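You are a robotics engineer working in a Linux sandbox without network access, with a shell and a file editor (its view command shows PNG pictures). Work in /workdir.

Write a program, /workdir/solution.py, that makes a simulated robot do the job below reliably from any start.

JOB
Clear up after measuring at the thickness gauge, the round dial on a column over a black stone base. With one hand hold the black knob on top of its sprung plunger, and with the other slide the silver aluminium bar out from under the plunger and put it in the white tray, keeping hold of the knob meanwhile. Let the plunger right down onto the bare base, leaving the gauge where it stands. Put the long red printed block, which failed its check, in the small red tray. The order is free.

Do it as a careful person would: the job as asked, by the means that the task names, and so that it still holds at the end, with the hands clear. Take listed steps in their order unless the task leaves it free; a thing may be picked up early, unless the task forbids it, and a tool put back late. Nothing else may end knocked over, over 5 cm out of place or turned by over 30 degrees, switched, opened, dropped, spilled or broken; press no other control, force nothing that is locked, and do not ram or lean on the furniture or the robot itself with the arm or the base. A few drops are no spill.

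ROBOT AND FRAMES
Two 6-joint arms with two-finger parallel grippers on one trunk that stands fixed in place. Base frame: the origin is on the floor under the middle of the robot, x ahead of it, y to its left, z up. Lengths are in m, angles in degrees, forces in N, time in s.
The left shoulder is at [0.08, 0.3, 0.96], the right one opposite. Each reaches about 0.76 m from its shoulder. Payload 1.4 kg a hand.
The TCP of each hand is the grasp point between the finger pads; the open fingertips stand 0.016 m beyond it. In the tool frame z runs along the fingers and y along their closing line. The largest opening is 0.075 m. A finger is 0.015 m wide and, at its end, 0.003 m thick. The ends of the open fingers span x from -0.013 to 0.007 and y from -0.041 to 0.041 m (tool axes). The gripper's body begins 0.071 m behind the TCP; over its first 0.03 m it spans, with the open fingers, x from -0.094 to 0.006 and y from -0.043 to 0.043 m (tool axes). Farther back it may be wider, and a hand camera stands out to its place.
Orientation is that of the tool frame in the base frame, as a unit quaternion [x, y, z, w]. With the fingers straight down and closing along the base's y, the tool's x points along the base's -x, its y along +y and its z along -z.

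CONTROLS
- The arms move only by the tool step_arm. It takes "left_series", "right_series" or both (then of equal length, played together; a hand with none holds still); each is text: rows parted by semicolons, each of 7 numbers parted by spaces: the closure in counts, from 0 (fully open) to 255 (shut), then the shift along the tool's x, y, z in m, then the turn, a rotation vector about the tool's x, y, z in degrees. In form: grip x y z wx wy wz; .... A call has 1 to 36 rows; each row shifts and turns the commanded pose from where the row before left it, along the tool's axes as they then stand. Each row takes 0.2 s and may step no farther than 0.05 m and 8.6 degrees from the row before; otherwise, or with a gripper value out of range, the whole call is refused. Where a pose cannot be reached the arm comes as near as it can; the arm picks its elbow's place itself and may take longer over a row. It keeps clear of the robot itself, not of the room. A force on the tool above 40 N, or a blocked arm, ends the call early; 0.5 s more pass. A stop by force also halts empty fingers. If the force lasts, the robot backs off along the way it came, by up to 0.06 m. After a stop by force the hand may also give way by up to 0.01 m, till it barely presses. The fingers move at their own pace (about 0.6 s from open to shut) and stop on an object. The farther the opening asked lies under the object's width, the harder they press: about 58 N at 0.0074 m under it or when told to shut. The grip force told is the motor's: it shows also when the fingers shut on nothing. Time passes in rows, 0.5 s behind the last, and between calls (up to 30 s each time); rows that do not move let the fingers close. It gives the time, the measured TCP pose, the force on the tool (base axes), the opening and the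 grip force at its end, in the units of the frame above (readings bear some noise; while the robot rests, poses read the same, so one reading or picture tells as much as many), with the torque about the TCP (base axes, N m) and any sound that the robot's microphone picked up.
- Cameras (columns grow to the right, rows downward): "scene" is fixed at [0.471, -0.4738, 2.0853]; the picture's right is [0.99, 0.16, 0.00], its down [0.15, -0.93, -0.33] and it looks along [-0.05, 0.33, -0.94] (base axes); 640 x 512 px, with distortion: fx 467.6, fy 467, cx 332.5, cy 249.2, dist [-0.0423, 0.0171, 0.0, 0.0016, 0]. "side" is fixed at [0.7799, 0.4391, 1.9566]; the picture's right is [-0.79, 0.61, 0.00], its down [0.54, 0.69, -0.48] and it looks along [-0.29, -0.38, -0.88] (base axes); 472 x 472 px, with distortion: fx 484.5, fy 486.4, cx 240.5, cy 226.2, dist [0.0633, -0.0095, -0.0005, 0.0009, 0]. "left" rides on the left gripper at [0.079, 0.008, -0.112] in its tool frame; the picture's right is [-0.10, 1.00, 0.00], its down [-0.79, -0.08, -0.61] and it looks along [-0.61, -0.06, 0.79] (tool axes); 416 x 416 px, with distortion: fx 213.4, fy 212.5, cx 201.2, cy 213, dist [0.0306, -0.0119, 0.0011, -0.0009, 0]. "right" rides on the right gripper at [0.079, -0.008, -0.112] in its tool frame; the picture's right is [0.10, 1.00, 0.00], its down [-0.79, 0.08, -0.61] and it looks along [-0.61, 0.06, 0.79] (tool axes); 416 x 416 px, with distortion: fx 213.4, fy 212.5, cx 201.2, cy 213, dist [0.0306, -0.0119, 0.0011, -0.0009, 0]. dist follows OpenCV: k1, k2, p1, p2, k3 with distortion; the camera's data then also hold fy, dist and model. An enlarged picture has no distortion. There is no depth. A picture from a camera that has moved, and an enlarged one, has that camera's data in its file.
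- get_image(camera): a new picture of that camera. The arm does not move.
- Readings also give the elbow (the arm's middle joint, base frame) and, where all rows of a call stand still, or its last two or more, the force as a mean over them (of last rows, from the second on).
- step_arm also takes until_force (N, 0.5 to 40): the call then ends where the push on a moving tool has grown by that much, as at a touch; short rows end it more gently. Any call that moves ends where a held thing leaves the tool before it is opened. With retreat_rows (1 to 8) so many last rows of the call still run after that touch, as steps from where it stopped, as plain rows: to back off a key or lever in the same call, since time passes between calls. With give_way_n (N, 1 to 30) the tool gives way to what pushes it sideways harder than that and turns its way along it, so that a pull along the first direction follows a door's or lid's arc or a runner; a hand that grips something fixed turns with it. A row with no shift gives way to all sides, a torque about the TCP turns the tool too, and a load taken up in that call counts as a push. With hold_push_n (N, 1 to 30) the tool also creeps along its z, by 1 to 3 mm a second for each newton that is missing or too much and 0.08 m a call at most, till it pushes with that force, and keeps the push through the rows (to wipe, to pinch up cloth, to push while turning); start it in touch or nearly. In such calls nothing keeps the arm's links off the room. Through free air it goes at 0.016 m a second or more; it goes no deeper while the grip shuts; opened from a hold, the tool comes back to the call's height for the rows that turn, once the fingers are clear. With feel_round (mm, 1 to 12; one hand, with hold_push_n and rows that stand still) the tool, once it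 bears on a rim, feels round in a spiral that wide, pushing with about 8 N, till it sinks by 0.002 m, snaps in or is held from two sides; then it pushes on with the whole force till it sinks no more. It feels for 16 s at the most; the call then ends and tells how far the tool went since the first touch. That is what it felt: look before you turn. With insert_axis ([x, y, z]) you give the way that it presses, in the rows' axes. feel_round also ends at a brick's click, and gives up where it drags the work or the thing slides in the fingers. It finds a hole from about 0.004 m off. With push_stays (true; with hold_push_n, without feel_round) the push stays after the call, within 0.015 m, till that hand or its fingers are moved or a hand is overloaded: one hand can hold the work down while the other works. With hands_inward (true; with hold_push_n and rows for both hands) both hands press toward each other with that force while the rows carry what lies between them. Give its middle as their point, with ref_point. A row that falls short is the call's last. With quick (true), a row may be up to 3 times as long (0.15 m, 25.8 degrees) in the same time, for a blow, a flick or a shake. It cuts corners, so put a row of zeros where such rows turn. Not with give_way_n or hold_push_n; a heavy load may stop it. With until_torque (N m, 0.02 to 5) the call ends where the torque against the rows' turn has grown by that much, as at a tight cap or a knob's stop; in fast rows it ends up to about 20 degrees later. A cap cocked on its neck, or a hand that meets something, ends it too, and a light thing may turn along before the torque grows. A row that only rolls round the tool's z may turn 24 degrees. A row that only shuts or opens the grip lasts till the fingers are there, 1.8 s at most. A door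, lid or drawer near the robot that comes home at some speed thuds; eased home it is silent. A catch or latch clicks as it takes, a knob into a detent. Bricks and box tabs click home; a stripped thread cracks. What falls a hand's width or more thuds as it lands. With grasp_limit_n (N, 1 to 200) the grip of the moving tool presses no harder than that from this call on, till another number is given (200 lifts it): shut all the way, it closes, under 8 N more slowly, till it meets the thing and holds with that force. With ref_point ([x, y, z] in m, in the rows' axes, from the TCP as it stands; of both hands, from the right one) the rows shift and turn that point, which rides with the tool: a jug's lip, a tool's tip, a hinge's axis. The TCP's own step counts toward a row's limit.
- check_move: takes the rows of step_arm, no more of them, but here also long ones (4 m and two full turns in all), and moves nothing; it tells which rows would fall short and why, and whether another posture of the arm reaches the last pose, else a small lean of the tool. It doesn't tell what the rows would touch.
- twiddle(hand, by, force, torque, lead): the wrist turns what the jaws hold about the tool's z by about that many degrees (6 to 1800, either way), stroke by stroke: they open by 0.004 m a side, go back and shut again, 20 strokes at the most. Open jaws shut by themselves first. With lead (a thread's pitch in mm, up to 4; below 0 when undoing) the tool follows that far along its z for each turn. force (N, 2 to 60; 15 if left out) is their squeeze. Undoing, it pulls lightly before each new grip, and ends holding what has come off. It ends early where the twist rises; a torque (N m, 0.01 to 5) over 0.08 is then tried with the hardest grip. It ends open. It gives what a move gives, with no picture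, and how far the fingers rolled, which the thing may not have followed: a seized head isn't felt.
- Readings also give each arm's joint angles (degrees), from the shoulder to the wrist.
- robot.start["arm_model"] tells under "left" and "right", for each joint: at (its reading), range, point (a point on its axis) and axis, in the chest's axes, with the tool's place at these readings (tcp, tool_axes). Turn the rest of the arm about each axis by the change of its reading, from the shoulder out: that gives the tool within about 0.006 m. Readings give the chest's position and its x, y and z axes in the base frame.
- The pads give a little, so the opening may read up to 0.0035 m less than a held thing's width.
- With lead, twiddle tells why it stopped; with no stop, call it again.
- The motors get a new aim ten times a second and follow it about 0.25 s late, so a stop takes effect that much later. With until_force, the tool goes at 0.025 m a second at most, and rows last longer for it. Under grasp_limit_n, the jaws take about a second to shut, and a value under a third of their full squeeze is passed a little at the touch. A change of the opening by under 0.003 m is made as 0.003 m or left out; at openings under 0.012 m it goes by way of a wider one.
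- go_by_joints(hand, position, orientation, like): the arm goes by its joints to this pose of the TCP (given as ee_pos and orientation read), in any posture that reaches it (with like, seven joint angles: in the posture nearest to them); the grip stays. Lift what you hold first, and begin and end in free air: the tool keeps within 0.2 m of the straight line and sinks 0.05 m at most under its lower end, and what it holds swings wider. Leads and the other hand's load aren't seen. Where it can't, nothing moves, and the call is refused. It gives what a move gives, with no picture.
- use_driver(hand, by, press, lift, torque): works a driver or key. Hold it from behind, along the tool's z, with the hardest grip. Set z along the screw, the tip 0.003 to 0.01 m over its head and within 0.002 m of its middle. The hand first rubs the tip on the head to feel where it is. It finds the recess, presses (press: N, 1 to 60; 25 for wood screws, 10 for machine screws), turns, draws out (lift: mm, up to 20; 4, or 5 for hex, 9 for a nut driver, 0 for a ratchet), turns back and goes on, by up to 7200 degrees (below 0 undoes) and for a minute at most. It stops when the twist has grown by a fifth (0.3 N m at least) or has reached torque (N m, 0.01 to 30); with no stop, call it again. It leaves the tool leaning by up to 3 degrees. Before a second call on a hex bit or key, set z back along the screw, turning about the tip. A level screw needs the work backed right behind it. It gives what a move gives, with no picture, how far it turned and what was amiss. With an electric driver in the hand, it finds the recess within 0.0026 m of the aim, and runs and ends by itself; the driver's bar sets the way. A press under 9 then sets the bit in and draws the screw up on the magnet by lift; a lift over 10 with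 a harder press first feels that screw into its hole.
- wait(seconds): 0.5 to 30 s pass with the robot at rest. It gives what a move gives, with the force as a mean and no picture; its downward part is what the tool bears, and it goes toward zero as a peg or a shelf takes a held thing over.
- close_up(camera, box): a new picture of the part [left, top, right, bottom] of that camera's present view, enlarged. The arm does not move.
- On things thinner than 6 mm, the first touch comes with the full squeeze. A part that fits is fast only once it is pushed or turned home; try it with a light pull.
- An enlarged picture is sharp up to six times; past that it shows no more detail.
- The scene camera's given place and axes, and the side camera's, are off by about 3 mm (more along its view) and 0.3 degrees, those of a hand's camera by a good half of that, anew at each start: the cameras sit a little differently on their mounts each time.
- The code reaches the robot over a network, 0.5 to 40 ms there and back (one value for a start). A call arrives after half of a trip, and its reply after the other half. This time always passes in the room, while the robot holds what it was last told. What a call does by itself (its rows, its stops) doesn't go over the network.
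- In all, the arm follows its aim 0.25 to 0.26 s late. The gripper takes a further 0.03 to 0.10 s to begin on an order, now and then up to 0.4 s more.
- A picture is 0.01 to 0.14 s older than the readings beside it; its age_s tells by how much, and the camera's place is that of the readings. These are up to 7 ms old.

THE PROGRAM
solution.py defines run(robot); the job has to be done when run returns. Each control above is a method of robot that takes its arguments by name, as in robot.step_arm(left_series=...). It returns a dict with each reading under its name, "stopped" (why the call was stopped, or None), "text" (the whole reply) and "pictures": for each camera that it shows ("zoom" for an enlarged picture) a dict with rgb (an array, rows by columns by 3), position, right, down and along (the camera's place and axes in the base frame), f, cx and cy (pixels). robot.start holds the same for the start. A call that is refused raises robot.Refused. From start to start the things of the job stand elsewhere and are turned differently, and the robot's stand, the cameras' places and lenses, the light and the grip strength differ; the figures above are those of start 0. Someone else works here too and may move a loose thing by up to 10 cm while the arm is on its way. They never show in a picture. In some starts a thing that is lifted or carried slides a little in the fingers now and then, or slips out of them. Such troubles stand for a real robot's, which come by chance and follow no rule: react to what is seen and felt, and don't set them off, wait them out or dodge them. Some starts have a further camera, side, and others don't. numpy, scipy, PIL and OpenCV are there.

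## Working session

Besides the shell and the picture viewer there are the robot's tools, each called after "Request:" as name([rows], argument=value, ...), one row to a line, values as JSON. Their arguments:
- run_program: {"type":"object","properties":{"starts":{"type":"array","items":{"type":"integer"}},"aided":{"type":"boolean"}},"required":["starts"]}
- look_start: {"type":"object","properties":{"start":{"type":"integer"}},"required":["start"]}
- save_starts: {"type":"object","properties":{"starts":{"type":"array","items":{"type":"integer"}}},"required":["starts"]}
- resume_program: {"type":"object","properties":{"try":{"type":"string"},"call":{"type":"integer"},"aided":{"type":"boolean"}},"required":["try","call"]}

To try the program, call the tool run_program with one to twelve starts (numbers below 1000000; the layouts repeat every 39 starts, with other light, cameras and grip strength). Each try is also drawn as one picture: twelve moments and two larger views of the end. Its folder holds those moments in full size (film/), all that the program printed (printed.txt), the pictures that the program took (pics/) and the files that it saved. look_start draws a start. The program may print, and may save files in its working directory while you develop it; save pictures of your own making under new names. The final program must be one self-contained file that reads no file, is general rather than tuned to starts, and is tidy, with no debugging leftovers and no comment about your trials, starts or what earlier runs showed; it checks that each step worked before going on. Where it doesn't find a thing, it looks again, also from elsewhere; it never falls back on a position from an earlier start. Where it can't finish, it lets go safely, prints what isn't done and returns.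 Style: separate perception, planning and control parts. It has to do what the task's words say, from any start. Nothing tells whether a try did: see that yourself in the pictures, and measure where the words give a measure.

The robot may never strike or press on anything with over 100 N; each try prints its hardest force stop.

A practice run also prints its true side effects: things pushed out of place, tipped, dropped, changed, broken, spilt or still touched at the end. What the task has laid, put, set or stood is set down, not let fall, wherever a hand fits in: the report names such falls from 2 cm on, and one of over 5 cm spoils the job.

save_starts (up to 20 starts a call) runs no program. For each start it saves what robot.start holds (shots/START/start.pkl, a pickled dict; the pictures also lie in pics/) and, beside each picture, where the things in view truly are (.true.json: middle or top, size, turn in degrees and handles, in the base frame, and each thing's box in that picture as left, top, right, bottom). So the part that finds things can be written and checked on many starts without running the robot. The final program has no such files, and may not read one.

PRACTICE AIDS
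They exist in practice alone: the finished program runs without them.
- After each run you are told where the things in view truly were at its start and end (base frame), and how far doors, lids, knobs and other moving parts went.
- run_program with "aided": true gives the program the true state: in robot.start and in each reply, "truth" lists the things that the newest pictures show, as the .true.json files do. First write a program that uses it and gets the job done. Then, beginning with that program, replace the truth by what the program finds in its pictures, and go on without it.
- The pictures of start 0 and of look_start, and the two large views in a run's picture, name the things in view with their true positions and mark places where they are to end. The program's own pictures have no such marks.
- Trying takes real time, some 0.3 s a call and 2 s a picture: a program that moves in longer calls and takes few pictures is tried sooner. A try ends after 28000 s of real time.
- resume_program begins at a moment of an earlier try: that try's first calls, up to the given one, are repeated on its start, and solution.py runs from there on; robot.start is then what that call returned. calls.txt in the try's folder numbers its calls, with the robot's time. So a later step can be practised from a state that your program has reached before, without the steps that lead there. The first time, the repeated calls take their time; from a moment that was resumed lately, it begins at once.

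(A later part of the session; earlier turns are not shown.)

```bash
cd /workdir/dev; cat hooks.py dbg.py p1.py lay.py; ls; ls ../runs 2>/dev/null | tail -20; ls /workdir
```

```text
# ---------------- dev hooks
import pickle,time,traceback
np.set_printoptions(precision=4,suppress=True,linewidth=200)
_L={'follow':[],'fits':[],'pic':None,'n':0,'rig':None,'truth':None}
_F=open('log.txt','w');_print=print
def print(*a,**k):
    k.pop('file',None);_print(*a,file=_F,**k);_F.flush()
def _wrap(cls,name,after=None,before=None):
    old=getattr(cls,name)
    def new(self,*a,**k):
        if before: before(self,*a,**k)
        r=old(self,*a,**k)
        if after: after(self,r,*a,**k)
        return r
    setattr(cls,name,new)
def _t(): return '%6.1f'%_L['rig'].readings['t']
def _nm(a): return ','.join(getattr(x,'name',getattr(x,'side','')) for x in a if hasattr(x,'name') or hasattr(x,'side'))
class _Px:
    def __init__(s,r): s._r=r
    def __getattr__(s,n): return getattr(s._r,n)
    def close_up(s,**k):
        r=s._r.close_up(**k);t=r.get('truth')
        if isinstance(t,dict): t=t.get('things',t)
        _L['truth']=t;_L['cam']=k['camera'];return r
def _rig(self,r,robot): _L['rig']=self;self.robot=_Px(robot)
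_wrap(Rig,'__init__',_rig)
def _step(self,r,**k):
    ex=[f'{a}: {b}' for a,b in self.readings.items() if a=='stopped' and b or 'reach' in a or 'sound' in a or 'hear' in a]
    if r or ex: print(_t(),'  !!',r,ex)
_wrap(Rig,'step',_step)
def _fol(self,r,post):
    _L['follow'].append((self.side,_L['rig'].readings['t'],np.array(post),self.joints,self.way,self.sag.copy(),self.order,self.closure,_L['rig'].readings[self.side+'_contact_force']))
_wrap(Hand,'follow',_fol)
def _set0(self,*a,**k): _L['n']=len(_L['follow']);_L['m']=difference(self.pose,a[0])[0]
def _set(self,r,goal,w,*a,**k):
    if len(_L['follow'])>_L['n']: print(_t(),'   settle',self.side[0],len(_L['follow'])-_L['n'],np.round(1000*_L['m'],1),'->',np.round(1000*difference(self.pose,goal)[0],1),'%.1f'%self.miss(goal,w))
_wrap(Hand,'settle',_set,_set0)
def _cr0(self,goal,*a,**k): _L['c']=(len(_L['follow']),self.pose[:3,3],goal)
def _cr(self,r,goal,*a,**k):
    n,p,g=_L['c'];d=g[:3,3]-p;d/=np.linalg.norm(d)+1e-9;P=np.array([self.arm.tool(f[3])[:3,3]-p for f in _L['follow'][n:]]);off=P-np.outer(P@d,d)
    print(_t(),'   creep',self.side[0],len(P),'len %.0f'%(1000*np.linalg.norm(g[:3,3]-p)),'off',np.round(1000*np.linalg.norm(off,axis=1),1),'F',_L['rig'].readings[self.side+'_contact_force'])
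_wrap(Hand,'creep',_cr,_cr0)
def _grip(self,r,*a): print(_t(),'   grip',self.side[0],a,'%.1f'%(1000*self.opening),_L['rig'].readings[self.side+'_grip_force'])
_wrap(Hand,'shut',_grip)
def _sol(self,r,*a):
    p=self.picture;_L['last']=r
    uv=r.linearised(r.amounts,4)[0]
    im=p.rgb[:,:,::-1].copy();im[p.covered>0]=(im[p.covered>0]*0.8+np.array([50,20,0])).astype(np.uint8)
    for u,v in uv: cv2.circle(im,(int(u*16),int(v*16)),10,(0,255,0),-1,cv2.LINE_AA,4)
    k=len(_L['fits']);cv2.putText(im,f'{k} {_t()} {r.things[0].name} {r.support[0]:.2f}',(4,16),0,0.55,(255,0,255),2)
    cv2.imwrite(f'fit{k:03d}.jpg',im)
    _L['fits'].append(dict(t=_L['rig'].readings['t'],rgb=cv2.imencode('.png',p.rgb)[1],cov=cv2.imencode('.png',p.covered)[1],eye=p.eye,axes=p.axes,f=p.f,centre=p.centre,start=[(t.name,t.pose) for t in self.start],end=[(t.name,t.pose) for t in r.things],fr=[(g.members,g.pivot,g.twists) for g in self.freedoms],bl=[(t.name,t.pose) for t in self.blockers],support=r.support,seen=r.seen,truth=_L['truth'],cam=_L['cam'],hands={n:(h.pose,h.read_pose,h.joints,h.opening) for n,h in _L['rig'].hands.items()}))
_wrap(Fit,'solved',_sol)
def _lk0(self,hand,*a,**k): _L['p0']=hand.pose
def _lk(self,r,hand,*kinds,**k):
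    F=_L['last'];sh,sp=difference(_L['p0'],hand.pose)
    print(_t(),f'  look#{len(_L["fits"])-1}',hand.side[0],_nm(kinds),len(r),np.round(F.support,2),F.seen,'corr',np.round(sh*1000,1),np.round(sp,1),'own',np.round(F.amounts[:-6],1))
_wrap(Eyes,'look',_lk,_lk0)
def _ex(self,r,cam,things,spread): print(_t(),f'  examine#{len(_L["fits"])-1}',cam,things[0].name,'%.2f'%r[1],np.round(r[0][0].middle,3),'%.0f'%yaw_of(r[0][0].pose),np.round(_L['last'].support,2))
_wrap(Eyes,'examine',_ex)
def _mm(self,r,hand): print(_t(),'  mount',hand.side,'%.2f'%_L['last'].score,None if hand.calibration.mount is None else np.round(1000*hand.calibration.mount[:3,3],1))
_wrap(Eyes,'measure_mount',_mm)
for _n in [n for n in vars(Worker) if not n.startswith('_') and n not in('space','travel','look','check_load','run')]:
    _wrap(Worker,_n,None,(lambda n:lambda self,*a,**k:print(_t(),n,self.hand.side[0],_nm(a)))(_n))
_si=Setback.__init__
def _sb(self,*a): print(_t(),'SETBACK',*a);_print(_t(),str(a[0])[:90]);Exception.__init__(self,*a)
Setback.__init__=_sb
_run=run
def run(robot):
    t=time.time()
    try: _run(robot)
    except Exception as e: traceback.print_exc(file=_F);_print('CRASH',repr(e))
    finally:
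        pickle.dump({k:_L[k] for k in('follow','fits')},open('log.pkl','wb'));print('real %.0f s, cpu %.0f'%(time.time()-t,time.process_time()))
import sys,json,glob,pickle,time,os
import numpy as np,cv2
np.set_printoptions(precision=4,suppress=True,linewidth=170)
def source(upto='99'):
    return ''.join(open(f).read() for f in sorted(glob.glob('/workdir/dev/src/*.py')) if os.path.basename(f)[:2]<=upto)
exec(compile(source(),'solution_src','exec'),globals())
def loadpic(f):
    f=f.rsplit('.',1)[0] if f.endswith(('.png','.json')) else f
    d=json.load(open(f+'.json'));d['rgb']=cv2.imread(f+'.png')[:,:,::-1].copy();return Picture(d)
def draw(pic,things,blockers=(),scale=2,im=None,col=(0,255,0)):
    if im is None:
        im=pic.rgb[:,:,::-1].copy();im[pic.covered>0]=(im[pic.covered>0]*0.7+np.array([70,30,0])).astype(np.uint8)
        im=cv2.resize(im,None,fx=scale,fy=scale,interpolation=cv2.INTER_CUBIC)
    if things:
        uv=Fit(pic,things,[],blockers).linearised(np.zeros(0),4)[0]
        for u,v in (uv+0.5)*scale-0.5: cv2.circle(im,(int(round(u*16)),int(round(v*16))),int(8*scale),col,-1,cv2.LINE_AA,4)
    return im
def grid(ims,cols,out,size=None):
    if size: ims=[cv2.resize(i,None,fx=size/max(i.shape[:2]),fy=size/max(i.shape[:2]),interpolation=cv2.INTER_AREA) for i in ims]
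    h=max(i.shape[0] for i in ims);w=max(i.shape[1] for i in ims)
    ims=[np.pad(i,((0,h-i.shape[0]),(0,w-i.shape[1]),(0,0))) for i in ims]
    while len(ims)%cols: ims.append(np.zeros_like(ims[0]))
    cv2.imwrite(out,np.vstack([np.hstack(ims[i:i+cols]) for i in range(0,len(ims),cols)]))
def shot_truth(s):
    T={}
    for f in glob.glob(f'/workdir/shots/{s%39}/pics/*.true.json'):
        for t in json.load(open(f))['things']: T[t['name']]=t
    return T
def true_things(T):
    b=T['profile offcut'];k=T['thickness gauge lifting knob'];yaw=b['yaw']+90
    g=np.array(k['centre'])-turn(Z,yaw)@[PLUNGER_X,0,0] if 'thickness gauge' not in T else T['thickness gauge']['centre']
    G=standing(g[0],g[1],yaw)
    o={'gauge':GAUGE.at(G),'plunger':PLUNGER.at(G@pose(place=(PLUNGER_X,0,STONE+k['now']))),'bar':BAR.at(standing(*b['centre'][:2],b['yaw'],b['foot_top_z'][0]))}
    for n,th,dy in(('flake tray',WHITE_TRAY,90),('rough printed block',BLOCK,90),('red parts tray',RED_TRAY,0)):
        o[th.name]=th.at(standing(*T[n]['centre'][:2],T[n]['yaw']+dy))
    return o
KINDS={k.name:k for k in(GAUGE,PLUNGER,BAR,BLOCK,WHITE_TRAY,RED_TRAY,FINGERS)}
def runlog(n):
    d=sorted(glob.glob('/workdir/runs/'+n+'*'))[-1];return pickle.load(open(d+'/log.pkl','rb'))
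def fitpic(e):
    p=Picture(dict(rgb=cv2.imdecode(e['rgb'],1),position=e['eye'],right=e['axes'][0],down=e['axes'][1],along=e['axes'][2],f=e['f'],cx=e['centre'][0]+.5,cy=e['centre'][1]+.5));p.covered=cv2.imdecode(e['cov'],0);return p
th_=lambda l:[KINDS[n].at(T) for n,T in l]
def gam(im,g=0.6): return (255*(im/255.)**g).astype(np.uint8)
TN={'gauge':'thickness gauge','plunger':'thickness gauge lifting knob','bar':'profile offcut','white tray':'flake tray','block':'rough printed block','red tray':'red parts tray'}
def tru(e,name):
    for t in e['truth'] or []:
        if t['name']==TN[name]: return t
def refit(e,sub={}):
    g=lambda l:[sub.get(n,KINDS.get(n)).at(T) for n,T in l]
    return Fit(fitpic(e),g(e['start']),[Freedoms(*f) for f in e['fr']],g(e['bl'])).solved()
from cal1 import *
for s in range(39):
    o=true_things(shot_truth(s));t=time.time();back=BACK_OF_BENCH.at(o['gauge'].pose)
    sp=lambda *n:Space([v for k,v in o.items() if k not in n]+[back])
    R,L=arms['right'],arms['left'];out=f'{s:2d} '
    g=choose_grasp(R,o['block'],o['red tray'],sp('block'),o['gauge'].pose)
    if g:
        T,c=placement(R,BLOCK.at(inverse(g.tool)),g.width,o['red tray'],sp('block'))
        if c>6:
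            T,c=stopover(R,BLOCK.at(inverse(g.tool)),o['red tray'],sp('block'),o['gauge'].pose,o['block'].middle);out+='STOP %.1f %s '%(c,np.round(T[:2,3],2))
        out+='c%.1f '%c+'blk w%2.0f p%3.0f room %2.0f %2.0f fall %2.0f'%(g.width*1000,heading_and_pitch(g.tool)[1],joint_room(R.joints(o['block'].pose@g.tool)),joint_room(R.joints(T)),1000*((T@inverse(g.tool))[2,3]-BENCH-0.003))
    else: out+='blk NONE'+' '*23
    k,c=knob_grasp(R,o['plunger'],sp('plunger'));out+=' | knob %.1f'%c
    g,c=end_grasp(L,o['bar'],sp('bar'))
    if g:
        out+=' | bar c%.1f p%2.0f x%3.0f room %2.0f'%(c,heading_and_pitch(g.tool)[1],g.tool[0,3]*1000,joint_room(L.joints(o['bar'].pose@g.tool)))
        tl=shifted(g.tool,-0.032*np.sign(g.tool[0,3])*X);ld=BAR.at(inverse(tl))
        T,c=placement(L,ld,0.02,o['white tray'],sp('bar'))
        out+=' NO PLACE' if T is None else ' p%2.0f room %2.0f fall %2.0f'%(heading_and_pitch(T)[1],joint_room(L.joints(T)),1000*(ld.at(T@ld.pose).middle[2]-BENCH-0.013))
    else: out+=' | bar NONE'
    print(out,'%.1fs'%(time.time()-t))
from dbg import *
L,R=Arm('left'),Arm('right')
def pr(A,t): 
    d=t.pose[:2,3]-A.root[:2];h=np.degrees(np.arctan2(d[1],d[0]));return 'r%.3f h%4.0f m%4.0f'%(np.linalg.norm(d),h,(yaw_of(t.pose)-h+90)%180-90)
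for s in range(39):
    o=true_things(shot_truth(s));g=o['gauge'].pose;b=o['bar']
    end=b.at(shifted(b.pose,-0.06*b.pose[:3,0]))
    print('%2d'%s,'G %.3f %6.3f %3.0f'%(*g[:2,3],yaw_of(g)),'|knob R',pr(R,o['plunger'])[:6],'L',pr(L,o['plunger'])[:6],'|end L',pr(L,end),'|W',pr(L,o['white tray']),'|B',pr(R,o['block']),'|T',pr(R,o['red tray']))
a3.py
a4.py
base.py
cal1.py
cal2.py
cal3.py
d1.py
d2.py
dbg.py
e1.py
e2.py
e3.py
f1.py
f2.py
f3.py
f4.py
fl.py
fl2.py
fv.py
g1.py
hooks.py
kin0.py
lay.py
mk.sh
mont.py
p1.py
r1.py
r2.py
src
t1.py
tri.py
v1.py
v2.py
v3.py
v4.py
x1.py
x2.py
003_start4
004_start1
005_start0
005_start2
005_start36
005_start5
006_start8
007_start8
008_start0
008_start12
008_start3
008_start8
009_start8
010_start0
010_start12
010_start3
010_start8
dev
pics
runs
shots
solution.py
start0
view
```

```bash
cd /workdir/dev; python lay.py; cat ../runs/010_start3/log.txt | cut -c1-220 | tail -90
```

```text
 0 G 0.530 -0.020   0 |knob R r0.519 L r0.542 |end L r0.508 h -29 m -61 |W r0.495 h   1 m  74 |B r0.434 h  -3 m  86 |T r0.559 h -20 m -49
 1 G 0.580  0.030   0 |knob R r0.588 L r0.557 |end L r0.531 h -22 m -68 |W r0.516 h  -1 m  18 |B r0.597 h  20 m -65 |T r0.667 h   2 m -69
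 2 G 0.530 -0.020   0 |knob R r0.519 L r0.542 |end L r0.508 h -29 m -61 |W r0.543 h -11 m  -1 |B r0.567 h   3 m  -2 |T r0.564 h -11 m -53
 3 G 0.530 -0.020   0 |knob R r0.519 L r0.542 |end L r0.508 h -29 m -61 |W r0.494 h  -5 m  34 |B r0.617 h   5 m -88 |T r0.478 h  -9 m  13
 4 G 0.580 -0.320   0 |knob R r0.487 L r0.788 |end L r0.738 h -48 m -42 |W r0.783 h -35 m -78 |B r0.631 h -27 m   9 |T r0.696 h -36 m  36
 5 G 0.530  0.080   0 |knob R r0.579 L r0.489 |end L r0.467 h -19 m -71 |W r0.503 h   0 m  63 |B r0.507 h   3 m  87 |T r0.424 h  -3 m  -3
 6 G 0.530  0.080   0 |knob R r0.579 L r0.489 |end L r0.467 h -19 m -71 |W r0.502 h  -3 m  81 |B r0.500 h  26 m  22 |T r0.548 h -10 m  61
 7 G 0.530 -0.370   0 |knob R r0.443 L r0.800 |end L r0.745 h -54 m -36 |W r0.790 h -41 m -52 |B r0.673 h -26 m -28 |T r0.681 h -38 m  54
 8 G 0.530  0.030   0 |knob R r0.548 L r0.514 |end L r0.485 h -24 m -66 |W r0.531 h  -8 m  37 |B r0.489 h  16 m  -0 |T r0.532 h  -9 m -60
 9 G 0.530  0.030   0 |knob R r0.548 L r0.514 |end L r0.485 h -24 m -66 |W r0.540 h  -6 m  67 |B r0.538 h  10 m  60 |T r0.510 h -19 m  36
10 G 0.537 -0.354 -45 |knob R r0.455 L r0.777 |end L r0.774 h -49 m -86 |W r0.897 h -37 m  22 |B r0.364 h -39 m  55 |T r0.512 h -50 m  34
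11 G 0.530  0.030   0 |knob R r0.548 L r0.514 |end L r0.485 h -24 m -66 |W r0.576 h  -9 m  66 |B r0.586 h  21 m -64 |T r0.518 h -11 m -67
12 G 0.530  0.030   0 |knob R r0.548 L r0.514 |end L r0.485 h -24 m -66 |W r0.579 h   5 m   7 |B r0.493 h  10 m  80 |T r0.485 h  -7 m   1
13 G 0.679 -0.424 -45 |knob R r0.604 L r0.920 |end L r0.922 h -45 m -90 |W r0.941 h -35 m  16 |B r0.519 h -48 m  -1 |T r0.665 h -48 m   1
14 G 0.530 -0.020   0 |knob R r0.519 L r0.542 |end L r0.508 h -29 m -61 |W r0.465 h   2 m  13 |B r0.526 h  10 m  -2 |T r0.528 h -19 m   6
15 G 0.530  0.080   0 |knob R r0.579 L r0.489 |end L r0.467 h -19 m -71 |W r0.473 h  10 m -32 |B r0.620 h  20 m -80 |T r0.487 h  -3 m -72
16 G 0.580  0.080   0 |knob R r0.618 L r0.534 |end L r0.514 h -17 m -73 |W r0.506 h  12 m   5 |B r0.528 h  12 m  37 |T r0.645 h   9 m  68
17 G 0.630 -0.370   0 |knob R r0.542 L r0.859 |end L r0.809 h -48 m -42 |W r0.704 h -32 m  41 |B r0.739 h -29 m -38 |T r0.690 h -40 m -23
18 G 0.530  0.030   0 |knob R r0.548 L r0.514 |end L r0.485 h -24 m -66 |W r0.631 h -10 m -82 |B r0.520 h  16 m -58 |T r0.551 h   4 m -61
19 G 0.530 -0.020   0 |knob R r0.519 L r0.542 |end L r0.508 h -29 m -61 |W r0.526 h  -7 m  13 |B r0.588 h  -5 m  79 |T r0.550 h   6 m   9
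20 G 0.530  0.030   0 |knob R r0.548 L r0.514 |end L r0.485 h -24 m -66 |W r0.506 h  10 m  69 |B r0.481 h   7 m  51 |T r0.473 h  -6 m  62
21 G 0.530  0.030   0 |knob R r0.548 L r0.514 |end L r0.485 h -24 m -66 |W r0.506 h  12 m  -5 |B r0.637 h  14 m  -3 |T r0.610 h  -2 m -18
22 G 0.580  0.030   0 |knob R r0.588 L r0.557 |end L r0.531 h -22 m -68 |W r0.620 h   7 m  21 |B r0.521 h  15 m   8 |T r0.594 h -11 m -43
23 G 0.580  0.030   0 |knob R r0.588 L r0.557 |end L r0.531 h -22 m -68 |W r0.585 h   7 m  87 |B r0.595 h   8 m  16 |T r0.645 h  -7 m  -5
24 G 0.580  0.030   0 |knob R r0.588 L r0.557 |end L r0.531 h -22 m -68 |W r0.564 h  -8 m  61 |B r0.561 h  15 m -11 |T r0.613 h -12 m -23
25 G 0.530  0.030   0 |knob R r0.548 L r0.514 |end L r0.485 h -24 m -66 |W r0.484 h   5 m  29 |B r0.448 h  17 m  50 |T r0.582 h   4 m -11
26 G 0.530 -0.020   0 |knob R r0.519 L r0.542 |end L r0.508 h -29 m -61 |W r0.459 h  -2 m  64 |B r0.527 h   9 m -68 |T r0.569 h -10 m  -6
27 G 0.580  0.030   0 |knob R r0.588 L r0.557 |end L r0.531 h -22 m -68 |W r0.556 h  -1 m  41 |B r0.536 h   8 m   5 |T r0.626 h -12 m -44
28 G 0.530 -0.020   0 |knob R r0.519 L r0.542 |end L r0.508 h -29 m -61 |W r0.519 h   1 m  -9 |B r0.495 h   9 m -85 |T r0.564 h -12 m -84
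29 G 0.530  0.080   0 |knob R r0.579 L r0.489 |end L r0.467 h -19 m -71 |W r0.601 h  -5 m  34 |B r0.534 h  17 m -29 |T r0.549 h  -5 m  -3
30 G 0.608 -0.283 -45 |knob R r0.526 L r0.767 |end L r0.774 h -42 m  87 |W r0.819 h -29 m  22 |B r0.518 h -25 m  68 |T r0.410 h -52 m  43
31 G 0.530  0.030   0 |knob R r0.548 L r0.514 |end L r0.485 h -24 m -66 |W r0.484 h   0 m  15 |B r0.424 h  -3 m -73 |T r0.546 h  -1 m  13
32 G 0.580 -0.320   0 |knob R r0.487 L r0.788 |end L r0.738 h -48 m -42 |W r0.647 h -32 m  53 |B r0.538 h -23 m -30 |T r0.718 h -35 m  59
33 G 0.530  0.030   0 |knob R r0.548 L r0.514 |end L r0.485 h -24 m -66 |W r0.566 h  -4 m -25 |B r0.465 h   2 m -59 |T r0.543 h -13 m -53
34 G 0.530 -0.020   0 |knob R r0.519 L r0.542 |end L r0.508 h -29 m -61 |W r0.561 h  -2 m -76 |B r0.564 h  12 m  62 |T r0.563 h  -8 m  68
35 G 0.580  0.080   0 |knob R r0.618 L r0.534 |end L r0.514 h -17 m -73 |W r0.494 h  -8 m -75 |B r0.493 h  11 m -74 |T r0.563 h -12 m -77
36 G 0.580  0.080   0 |knob R r0.618 L r0.534 |end L r0.514 h -17 m -73 |W r0.629 h  11 m  -8 |B r0.679 h  10 m -40 |T r0.599 h  -1 m -64
37 G 0.530  0.030   0 |knob R r0.548 L r0.514 |end L r0.485 h -24 m -66 |W r0.489 h  11 m  10 |B r0.512 h  16 m -29 |T r0.478 h -19 m  33
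38 G 0.580 -0.020   0 |knob R r0.562 L r0.583 |end L r0.552 h -27 m -63 |W r0.605 h  -1 m  12 |B r0.663 h   3 m  47 |T r0.637 h  -6 m -14
 152.7 take l bar
 154.8    grip l (40,) 19.4 37.9
 160.5    creep l 6 len 36 off [0.6 0.6 1.4 2.7 3.3 3.7] F [1.8, -1.7, -1.2]
 162.3 put l bar,white tray
 162.3 locate l white tray
 162.3   examine#40 scene white tray 0.50 [0.547 0.257 0.88 ] 31 [0.5]
 162.3   examine#41 scene white tray 0.42 [0.841 0.606 0.88 ] -90 [0.42]
 162.3   examine#42 scene white tray 0.41 [0.852 0.596 0.88 ] 0 [0.41]
 162.3   examine#43 scene white tray 0.27 [ 0.498 -0.147  0.88 ] -90 [0.27]
 162.3   examine#44 scene white tray 0.26 [ 0.384 -0.473  0.88 ] -90 [0.26]
 162.3   examine#45 scene white tray 0.26 [ 0.865 -0.507  0.88 ] -90 [0.26]
 162.3   examine#46 scene white tray 0.27 [0.387 0.536 0.88 ] -90 [0.27]
 162.3   examine#47 scene white tray 0.20 [0.81  0.318 0.88 ] -1 [0.2]
 162.3   examine#48 scene white tray 0.21 [0.816 0.404 0.88 ] -0 [0.21]
 162.3 lay l white tray
 162.3 stop_over l white tray
 162.3 SETBACK the white tray cannot be reached
 162.3 recover l 
 162.3 withdraw l 
 170.0 put l bar,white tray
 170.0 locate l white tray
 170.0   examine#49 scene white tray 0.43 [0.841 0.605 0.88 ] -90 [0.43]
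 170.0   examine#50 scene white tray 0.42 [0.841 0.606 0.88 ] -90 [0.42]
 170.0   examine#51 scene white tray 0.40 [0.852 0.596 0.88 ] 0 [0.4]
 170.0   examine#52 scene white tray 0.26 [ 0.498 -0.146  0.88 ] -90 [0.26]
 170.0   examine#53 scene white tray 0.25 [0.385 0.545 0.88 ] -93 [0.25]
 170.0   examine#54 scene white tray 0.26 [ 0.865 -0.507  0.88 ] -90 [0.26]
 170.0   examine#55 scene white tray 0.24 [ 0.389 -0.465  0.88 ] -90 [0.24]
 170.0   examine#56 scene white tray 0.28 [ 0.492 -0.475  0.88 ] -90 [0.28]
 170.0   examine#57 scene white tray 0.21 [0.816 0.404 0.88 ] -0 [0.21]
 170.0 lay l white tray
 170.0 stop_over l white tray
 170.0 SETBACK the white tray cannot be reached
 170.0 recover l 
 170.0 withdraw l 
 170.0 put l bar,white tray
 170.0 locate l white tray
 170.0   examine#58 scene white tray 0.42 [0.841 0.606 0.88 ] -90 [0.42]
 170.0   examine#59 scene white tray 0.42 [0.841 0.606 0.88 ] -90 [0.42]
 170.0   examine#60 scene white tray 0.40 [0.852 0.596 0.88 ] 0 [0.4]
 170.0   examine#61 scene white tray 0.26 [ 0.384 -0.47   0.88 ] -90 [0.26]
 170.0   examine#62 scene white tray 0.26 [ 0.498 -0.147  0.88 ] -90 [0.26]
 170.0   examine#63 scene white tray 0.25 [ 0.865 -0.506  0.88 ] -90 [0.25]
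 170.0   examine#64 scene white tray 0.26 [0.385 0.545 0.88 ] -93 [0.26]
 170.0   examine#65 scene white tray 0.19 [0.81  0.318 0.88 ] -0 [0.19]
 170.0   examine#66 scene white tray 0.17 [ 0.391 -0.319  0.88 ] -90 [0.17]
 170.0 lay l white tray
 170.0 stop_over l white tray
 170.0 SETBACK the white tray cannot be reached
 170.0 recover l 
 170.0 withdraw l 
 170.0 put l bar,white tray
 170.0 locate l white tray
 170.0   examine#67 scene white tray 0.42 [0.841 0.606 0.88 ] -90 [0.42]
 170.0   examine#68 scene white tray 0.42 [0.841 0.606 0.88 ] -90 [0.42]
 170.0   examine#69 scene white tray 0.40 [0.852 0.596 0.88 ] 0 [0.4]
 170.0   examine#70 scene white tray 0.26 [0.385 0.545 0.88 ] -93 [0.26]
 170.0   examine#71 scene white tray 0.26 [ 0.498 -0.147  0.88 ] -90 [0.26]
 170.0   examine#72 scene white tray 0.25 [ 0.865 -0.505  0.88 ] -90 [0.25]
 170.0   examine#73 scene white tray 0.26 [ 0.384 -0.473  0.88 ] -90 [0.26]
 170.0   examine#74 scene white tray 0.28 [ 0.492 -0.475  0.88 ] -90 [0.28]
 170.0   examine#75 scene white tray 0.13 [ 0.387 -0.41   0.88 ] 85 [0.13]
 170.0 lay l white tray
 170.0 stop_over l white tray
 170.0 SETBACK the white tray cannot be reached
 170.0 recover l 
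 170.0 withdraw l 
Traceback (most recent call last):
  File "solution.py", line 1805, in run
    try: _run(robot)
         ~~~~^^^^^^^
  File "solution.py", line 1732, in run
    Job(robot).run()
    ~~~~~~~~~~~~~~^^
  File "solution.py", line 1722, in run
    persist(left, left.put, BAR, WHITE_TRAY)
    ~~~~~~~^^^^^^^^^^^^^^^^^^^^^^^^^^^^^^^^^
  File "solution.py", line 1693, in persist
    return step(*arguments)
  File "solution.py", line 1746, in new
    r=old(self,*a,**k)
  File "solution.py", line 1612, in put
    self.stop_over(tray)
    ~~~~~~~~~~~~~~^^^^^^
  File "solution.py", line 1746, in new
    r=old(self,*a,**k)
  File "solution.py", line 1577, in stop_over
    raise Setback(f"the {tray.name} cannot be reached")
<run_path>.Setback: the white tray cannot be reached
real 735 s, cpu 56
```

```bash
cd /workdir/dev; cat ../runs/010_start12/log.txt | cut -c1-200; ls ../runs/010_start12 | head -80 | tr '\n' ' '; cat cal1.py | head -30
```

```text
   4.3 locate r gauge
   4.3   examine#0 scene gauge 0.79 [0.526 0.031 0.975] 0 [0.79 0.76 0.66]
   4.3 locate r block
   4.3   examine#1 scene block 0.95 [ 0.542 -0.213  0.872] -90 [0.95]
   4.3 locate r red tray
   4.3   examine#2 scene red tray 0.64 [ 0.538 -0.358  0.873] -5 [0.64]
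   4.3 locate l white tray
   4.3   examine#3 scene white tray 0.59 [0.633 0.347 0.88 ] 12 [0.59]
   4.3 put r block,red tray
   4.3 locate r red tray
   4.3   examine#4 scene red tray 0.65 [ 0.538 -0.359  0.873] -5 [0.65]
   4.3 locate r block
   4.3   examine#5 scene block 0.93 [ 0.542 -0.213  0.872] -90 [0.93]
   4.3 pick r block,red tray
  16.2 view r block
  19.8   mount right 0.77 [ 0.2  0.2 -2. ]
  19.8   look#7 r block 1 [0.85] [276] corr [-6.4  0.2 -0.6] [-2.4  2.4 -1. ] own [-0.1 -0.2  0.4]
  23.6   look#8 r block 1 [0.83] [277] corr [ 0.1 -2.1 -1.3] [-0.3 -0.  -0.3] own [0.  0.1 0.2]
  23.6 align r block
  25.9    settle r 2 [-0.9  3.7 -4.4] -> [-1.5 -0.   0.9] 1.0
  25.9   look#9 r block 1 [0.8] [317] corr [ 0.   0.1 -0.1] [-0.  -0.   0.2] own [ 0.  -0.  -0.1]
  29.8    creep r 4 len 21 off [1.  0.9 0.5 0.6] F [7.7, -0.5, 0.3]
  29.8 take r block
  31.7    grip r (40,) 39.3 36.4
  33.4 lay r red tray
  39.5   look#10 r red tray 1 [0.62 0.84] [288 114] corr [ 0.1  4.  -0.2] [ 1.2 -1.1  0.1] own [-0.2  0.5 -0.1  0.  -0.   0.   0.1 -0.2  0.2]
  39.5 align r red tray
  41.8    creep r 2 len 10 off [1.3 1.3] F [-9.0, 1.5, -1.3]
  44.5    settle r 3 [ 1.3  0.1 -0.6] -> [ 0.4 -0.7  0.3] 0.7
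  44.5   look#11 r red tray 1 [0.74 0.8 ] [294 141] corr [-0.4 -1.8  0.8] [-0.1  0.2 -0.1] own [ 0.   0.4  0.1  0.1 -0.  -0.   0.1  0.2 -0. ]
  47.7    creep r 3 len 18 off [0.4 1.1 0.2] F [2.6, -0.9, 1.3]
  47.7 let_go r 
  53.2    creep r 5 len 30 off [1.1 1.5 0.5 0.9 0.8] F [-0.9, 0.7, -1.7]
  53.2 sees_inside r block,red tray
  53.2   look#12 r red tray,block 2 [0.75 0.85] [520 203] corr [-0.2  0.3 -1.2] [-0.2  0.4 -0.1] own [-0.7  0.2 -0.  -0.2 -1.1  0.  -0.4 -0.3  0.1]
  53.2 hold_knob r 
  54.8 view r gauge,plunger,bar
  59.1   look#13 r gauge,plunger,bar 3 [0.73 0.79 0.76] [358  92 209] corr [-1.1 -0.9  0.1] [ 0.6 -0.6 -0.1] own [ 0.7  0.  -0.2 -0.   0.3  0.2  0.2]
  61.4   look#14 r gauge,plunger 2 [0.74 0.77] [237  87] corr [-0.   0.8 -0.1] [-0.  0. -0.] own [ 0.  -0.  -0.1  0.1]
  63.9   look#15 r gauge,plunger 2 [0.76 0.76] [284 123] corr [-0.3  0.8  0.3] [-0.  -0.   0.1] own [-0.1  0.  -0.1 -0.1]
  63.9 align r gauge,plunger
  65.1    settle r 1 [ 0.9 -0.1  1.5] -> [-0.7 -0.2 -0.1] 0.3
  65.1   look#16 r gauge,plunger 2 [0.77 0.77] [277 125] corr [-0.5  0.6 -0.3] [-0.   0.   0.1] own [-0.   0.1 -0.1 -0. ]
  70.2    grip r (20,) 21.3 16.7
  70.2 reach_for_bar l 
  71.2 view l gauge,bar,plunger
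  75.3   mount left 0.82 [1.1 0.  1.2]
  75.3   look#18 l gauge,bar,plunger 3 [0.77 0.41 0.54] [298  40  58] corr [-5.1  7.4  0.8] [0.1 2.8 1.5] own [ 0.1  0.1  0.2 -0.3 -0.1 -0.1 -0.2]
  78.6   look#19 l gauge,bar,plunger 3 [0.58 0.51 0.68] [346  30  54] corr [-0.3 -0.  -2.3] [0.2 0.4 0. ] own [-0.2  0.   0.1  0.  -0.1  0.1  0. ]
  78.6 align l gauge,bar,plunger
  84.4    creep l 6 len 35 off [0.8 0.6 0.6 0.6 0.9 2.5] F [4.8, 1.2, 2.1]
  85.4    settle l 1 [-0.5  0.1 -2.5] -> [ 0.3 -1.   0.4] 0.7
  85.4   look#20 l gauge,bar,plunger 3 [0.63 0.43 0.8 ] [323  29  42] corr [-0.5 -0.3 -0.7] [-0.2  0.2 -0.3] own [-0.1 -0.  -0.  -0.1  0.   0.   0.1]
  85.4 move_plunger r 
  91.2    settle r 4 [-0.5  0.7  6.1] -> [ 0.2 -0.4  1.3] 0.6
  91.2    creep r 6 len 12 off [0.8 0.9 0.3 0.2 0.4 0.4] F [-5.4, -4.6, -6.4]
  91.2 slide_bar_out l 
  91.2 take l bar
  92.9    grip l (40,) 19.4 36.3
  98.5    settle l 1 [ 1.5 -0.6  2.9] -> [-0.2 -0.5  1.9] 1.0
  98.5    creep l 6 len 31 off [0.9 1.1 2.2 3.2 3.3 2. ] F [1.4, -0.8, -2.3]
  98.5 let_go l 
 104.2    creep l 5 len 31 off [1.5 2.4 0.7 1.3 1.6] F [-0.6, 1.3, 0.7]
 104.2   look#21 l gauge,bar,plunger 3 [0.62 0.54 0.77] [327  33  42] corr [0.3 0.  0.4] [-0.1 -0.1 -0. ] own [-0.1 -0.1 -0.2 -0.6 -0.1 -0.1  0. ]
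 104.2 take l bar
 106.5    grip l (40,) 19.2 34.8
 112.0    creep l 6 len 36 off [0.3 0.6 0.7 0.8 1.5 1. ] F [-6.2, -0.2, -2.1]
 113.7 put l bar,white tray
 113.7 locate l white tray
 113.7   examine#22 scene white tray 0.54 [0.633 0.347 0.88 ] 12 [0.54]
 113.7   examine#23 scene white tray 0.54 [0.633 0.347 0.88 ] 12 [0.54]
 113.7   examine#24 scene white tray 0.21 [ 0.506 -0.095  0.88 ] -90 [0.21]
 113.7   examine#25 scene white tray 0.23 [0.819 0.427 0.88 ] -0 [0.23]
 113.7   examine#26 scene white tray 0.53 [0.633 0.347 0.88 ] 12 [0.53]
 113.7   examine#27 scene white tray 0.52 [0.633 0.347 0.88 ] 12 [0.52]
 113.7   examine#28 scene white tray 0.17 [0.752 0.355 0.88 ] -77 [0.17]
 113.7   examine#29 scene white tray 0.54 [0.633 0.347 0.88 ] 12 [0.54]
 113.7 lay l white tray
 123.9   look#30 l white tray 1 [0.52 0.48] [455  34] corr [ 0.6 -4.7 -0.2] [-1.9  0.8 -0.9] own [-0.3  0.1  0.   0.1  0.2  0.2 -0.3  0.1  0.4]
 123.9 align l white tray
 126.2    creep l 2 len 10 off [2.1 2.4] F [9.9, 1.8, 0.3]
 126.2   look#31 l white tray 1 [0.53 0.19] [436  21] corr [-0.4 -0.6 -1.3] [0.  0.1 0. ] own [-0.3  0.1 -0.1  0.2  0.3  0.1  0.   0.  -0. ]
 133.2    creep l 7 len 44 off [1.1 0.4 0.7 1.1 1.9 1.5 1.4] F [-1.0, 0.8, 1.2]
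 133.2 let_go l 
 138.7    creep l 5 len 30 off [0.9 1.5 1.8 1.6 1. ] F [-2.2, -0.6, -2.8]
 138.7 sees_inside l bar,white tray
 138.7   look#32 l white tray,bar 2 [0.68 0.66] [420 238] corr [0.9 0.4 0.9] [ 1.  -0.6  0.2] own [-0.4 -1.  -0.2 -1.4  1.1  1.   0.5  0.6 -0.5]
 138.7 park l 
 141.8 move_plunger r 
 149.1    settle r 2 [ 0.3 -0.5 -6. ] -> [-0.4  0.2 -4.6] 2.3
 149.1    creep r 8 len 38 off [0.6 0.4 0.3 0.3 0.1 0.6 0.3 0.4] F [1.4, 0.3, 2.9]
 152.8 park r 
real 581 s, cpu 27
calls.txt film film.png fit000.jpg fit001.jpg fit002.jpg fit003.jpg fit004.jpg fit005.jpg fit006.jpg fit007.jpg fit008.jpg fit009.jpg fit010.jpg fit011.jpg fit012.jpg fit013.jpg fit014.jpg fit015.jpg fit016.jpg fit017.jpg fit018.jpg fit019.jpg fit020.jpg fit021.jpg fit022.jpg fit023.jpg fit024.jpg fit025.jpg fit026.jpg fit027.jpg fit028.jpg fit029.jpg fit030.jpg fit031.jpg fit032.jpg log.pkl log.txt pics printed.txt solution.py from dbg import *
arms={h:Arm(h) for h in('left','right')}
rp=lambda r,h:pose(Rotation.from_quat(r[h+'_orientation']).as_matrix(),r[h+'_ee_pos'])
def cover(pic,r,cam):
    for h,A in arms.items():
        T=rp(r,h);w=r[h+'_grip_width']
        for sd in(-1,1):
            pic.fill(pic.covered,apply(T,finger_points(FINGER,w,sd)))
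        S=np.vstack([np.hstack([apply(T,PALM[:,:3]),PALM[:,3:]])]+([np.hstack([apply(T,CAMERA_STALK[:,:3]),CAMERA_STALK[:,3:]]),A.link_spheres(A.joints(T))] if cam!=h else []))
        for s in S:
            d=pic.depth(s[:3])
            if d>0.03: cv2.circle(pic.covered,tuple(int(v) for v in pic.project(s[:3])),int((s[3]+(0.002 if cam==h else 0.008))*pic.f/d),1,-1)
    pic.covered=cv2.dilate(pic.covered,np.ones((7,7),np.uint8))
if __name__=='__main__':
  out=[];ims=[]
  for s in(0,2,5,36):
    TT,log=pickle.load(open(f'../runs/005_start{s}/e2.pkl','rb'));o=true_things(TT);last=None
    for e in log:
        tag,cam=e['tag'],e['cam']
        if tag=='full': continue
        p=Picture(e['pic']);cover(p,e['r'],cam)
        names=['gauge','plunger','bar'] if tag.rstrip('2') in('gauge','knob','bar') else [tag.rstrip('2')]
        th=[o[n] for n in names];m=range(len(th));bl=[v for k,v in o.items() if k not in names]
        if cam in arms:
            T=rp(e['r'],cam);fr=floating(m,T[:3,3],0.006,3)
        else: fr=floating(m,th[0].middle,0.008,0.5)
        F=Fit(p,th,[fr],bl).solved()
        M=F.things[0].pose@inverse(th[0].pose)
        out.append((s,tag,cam,names,e,F.things,F.score))
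        if cam in arms:
```

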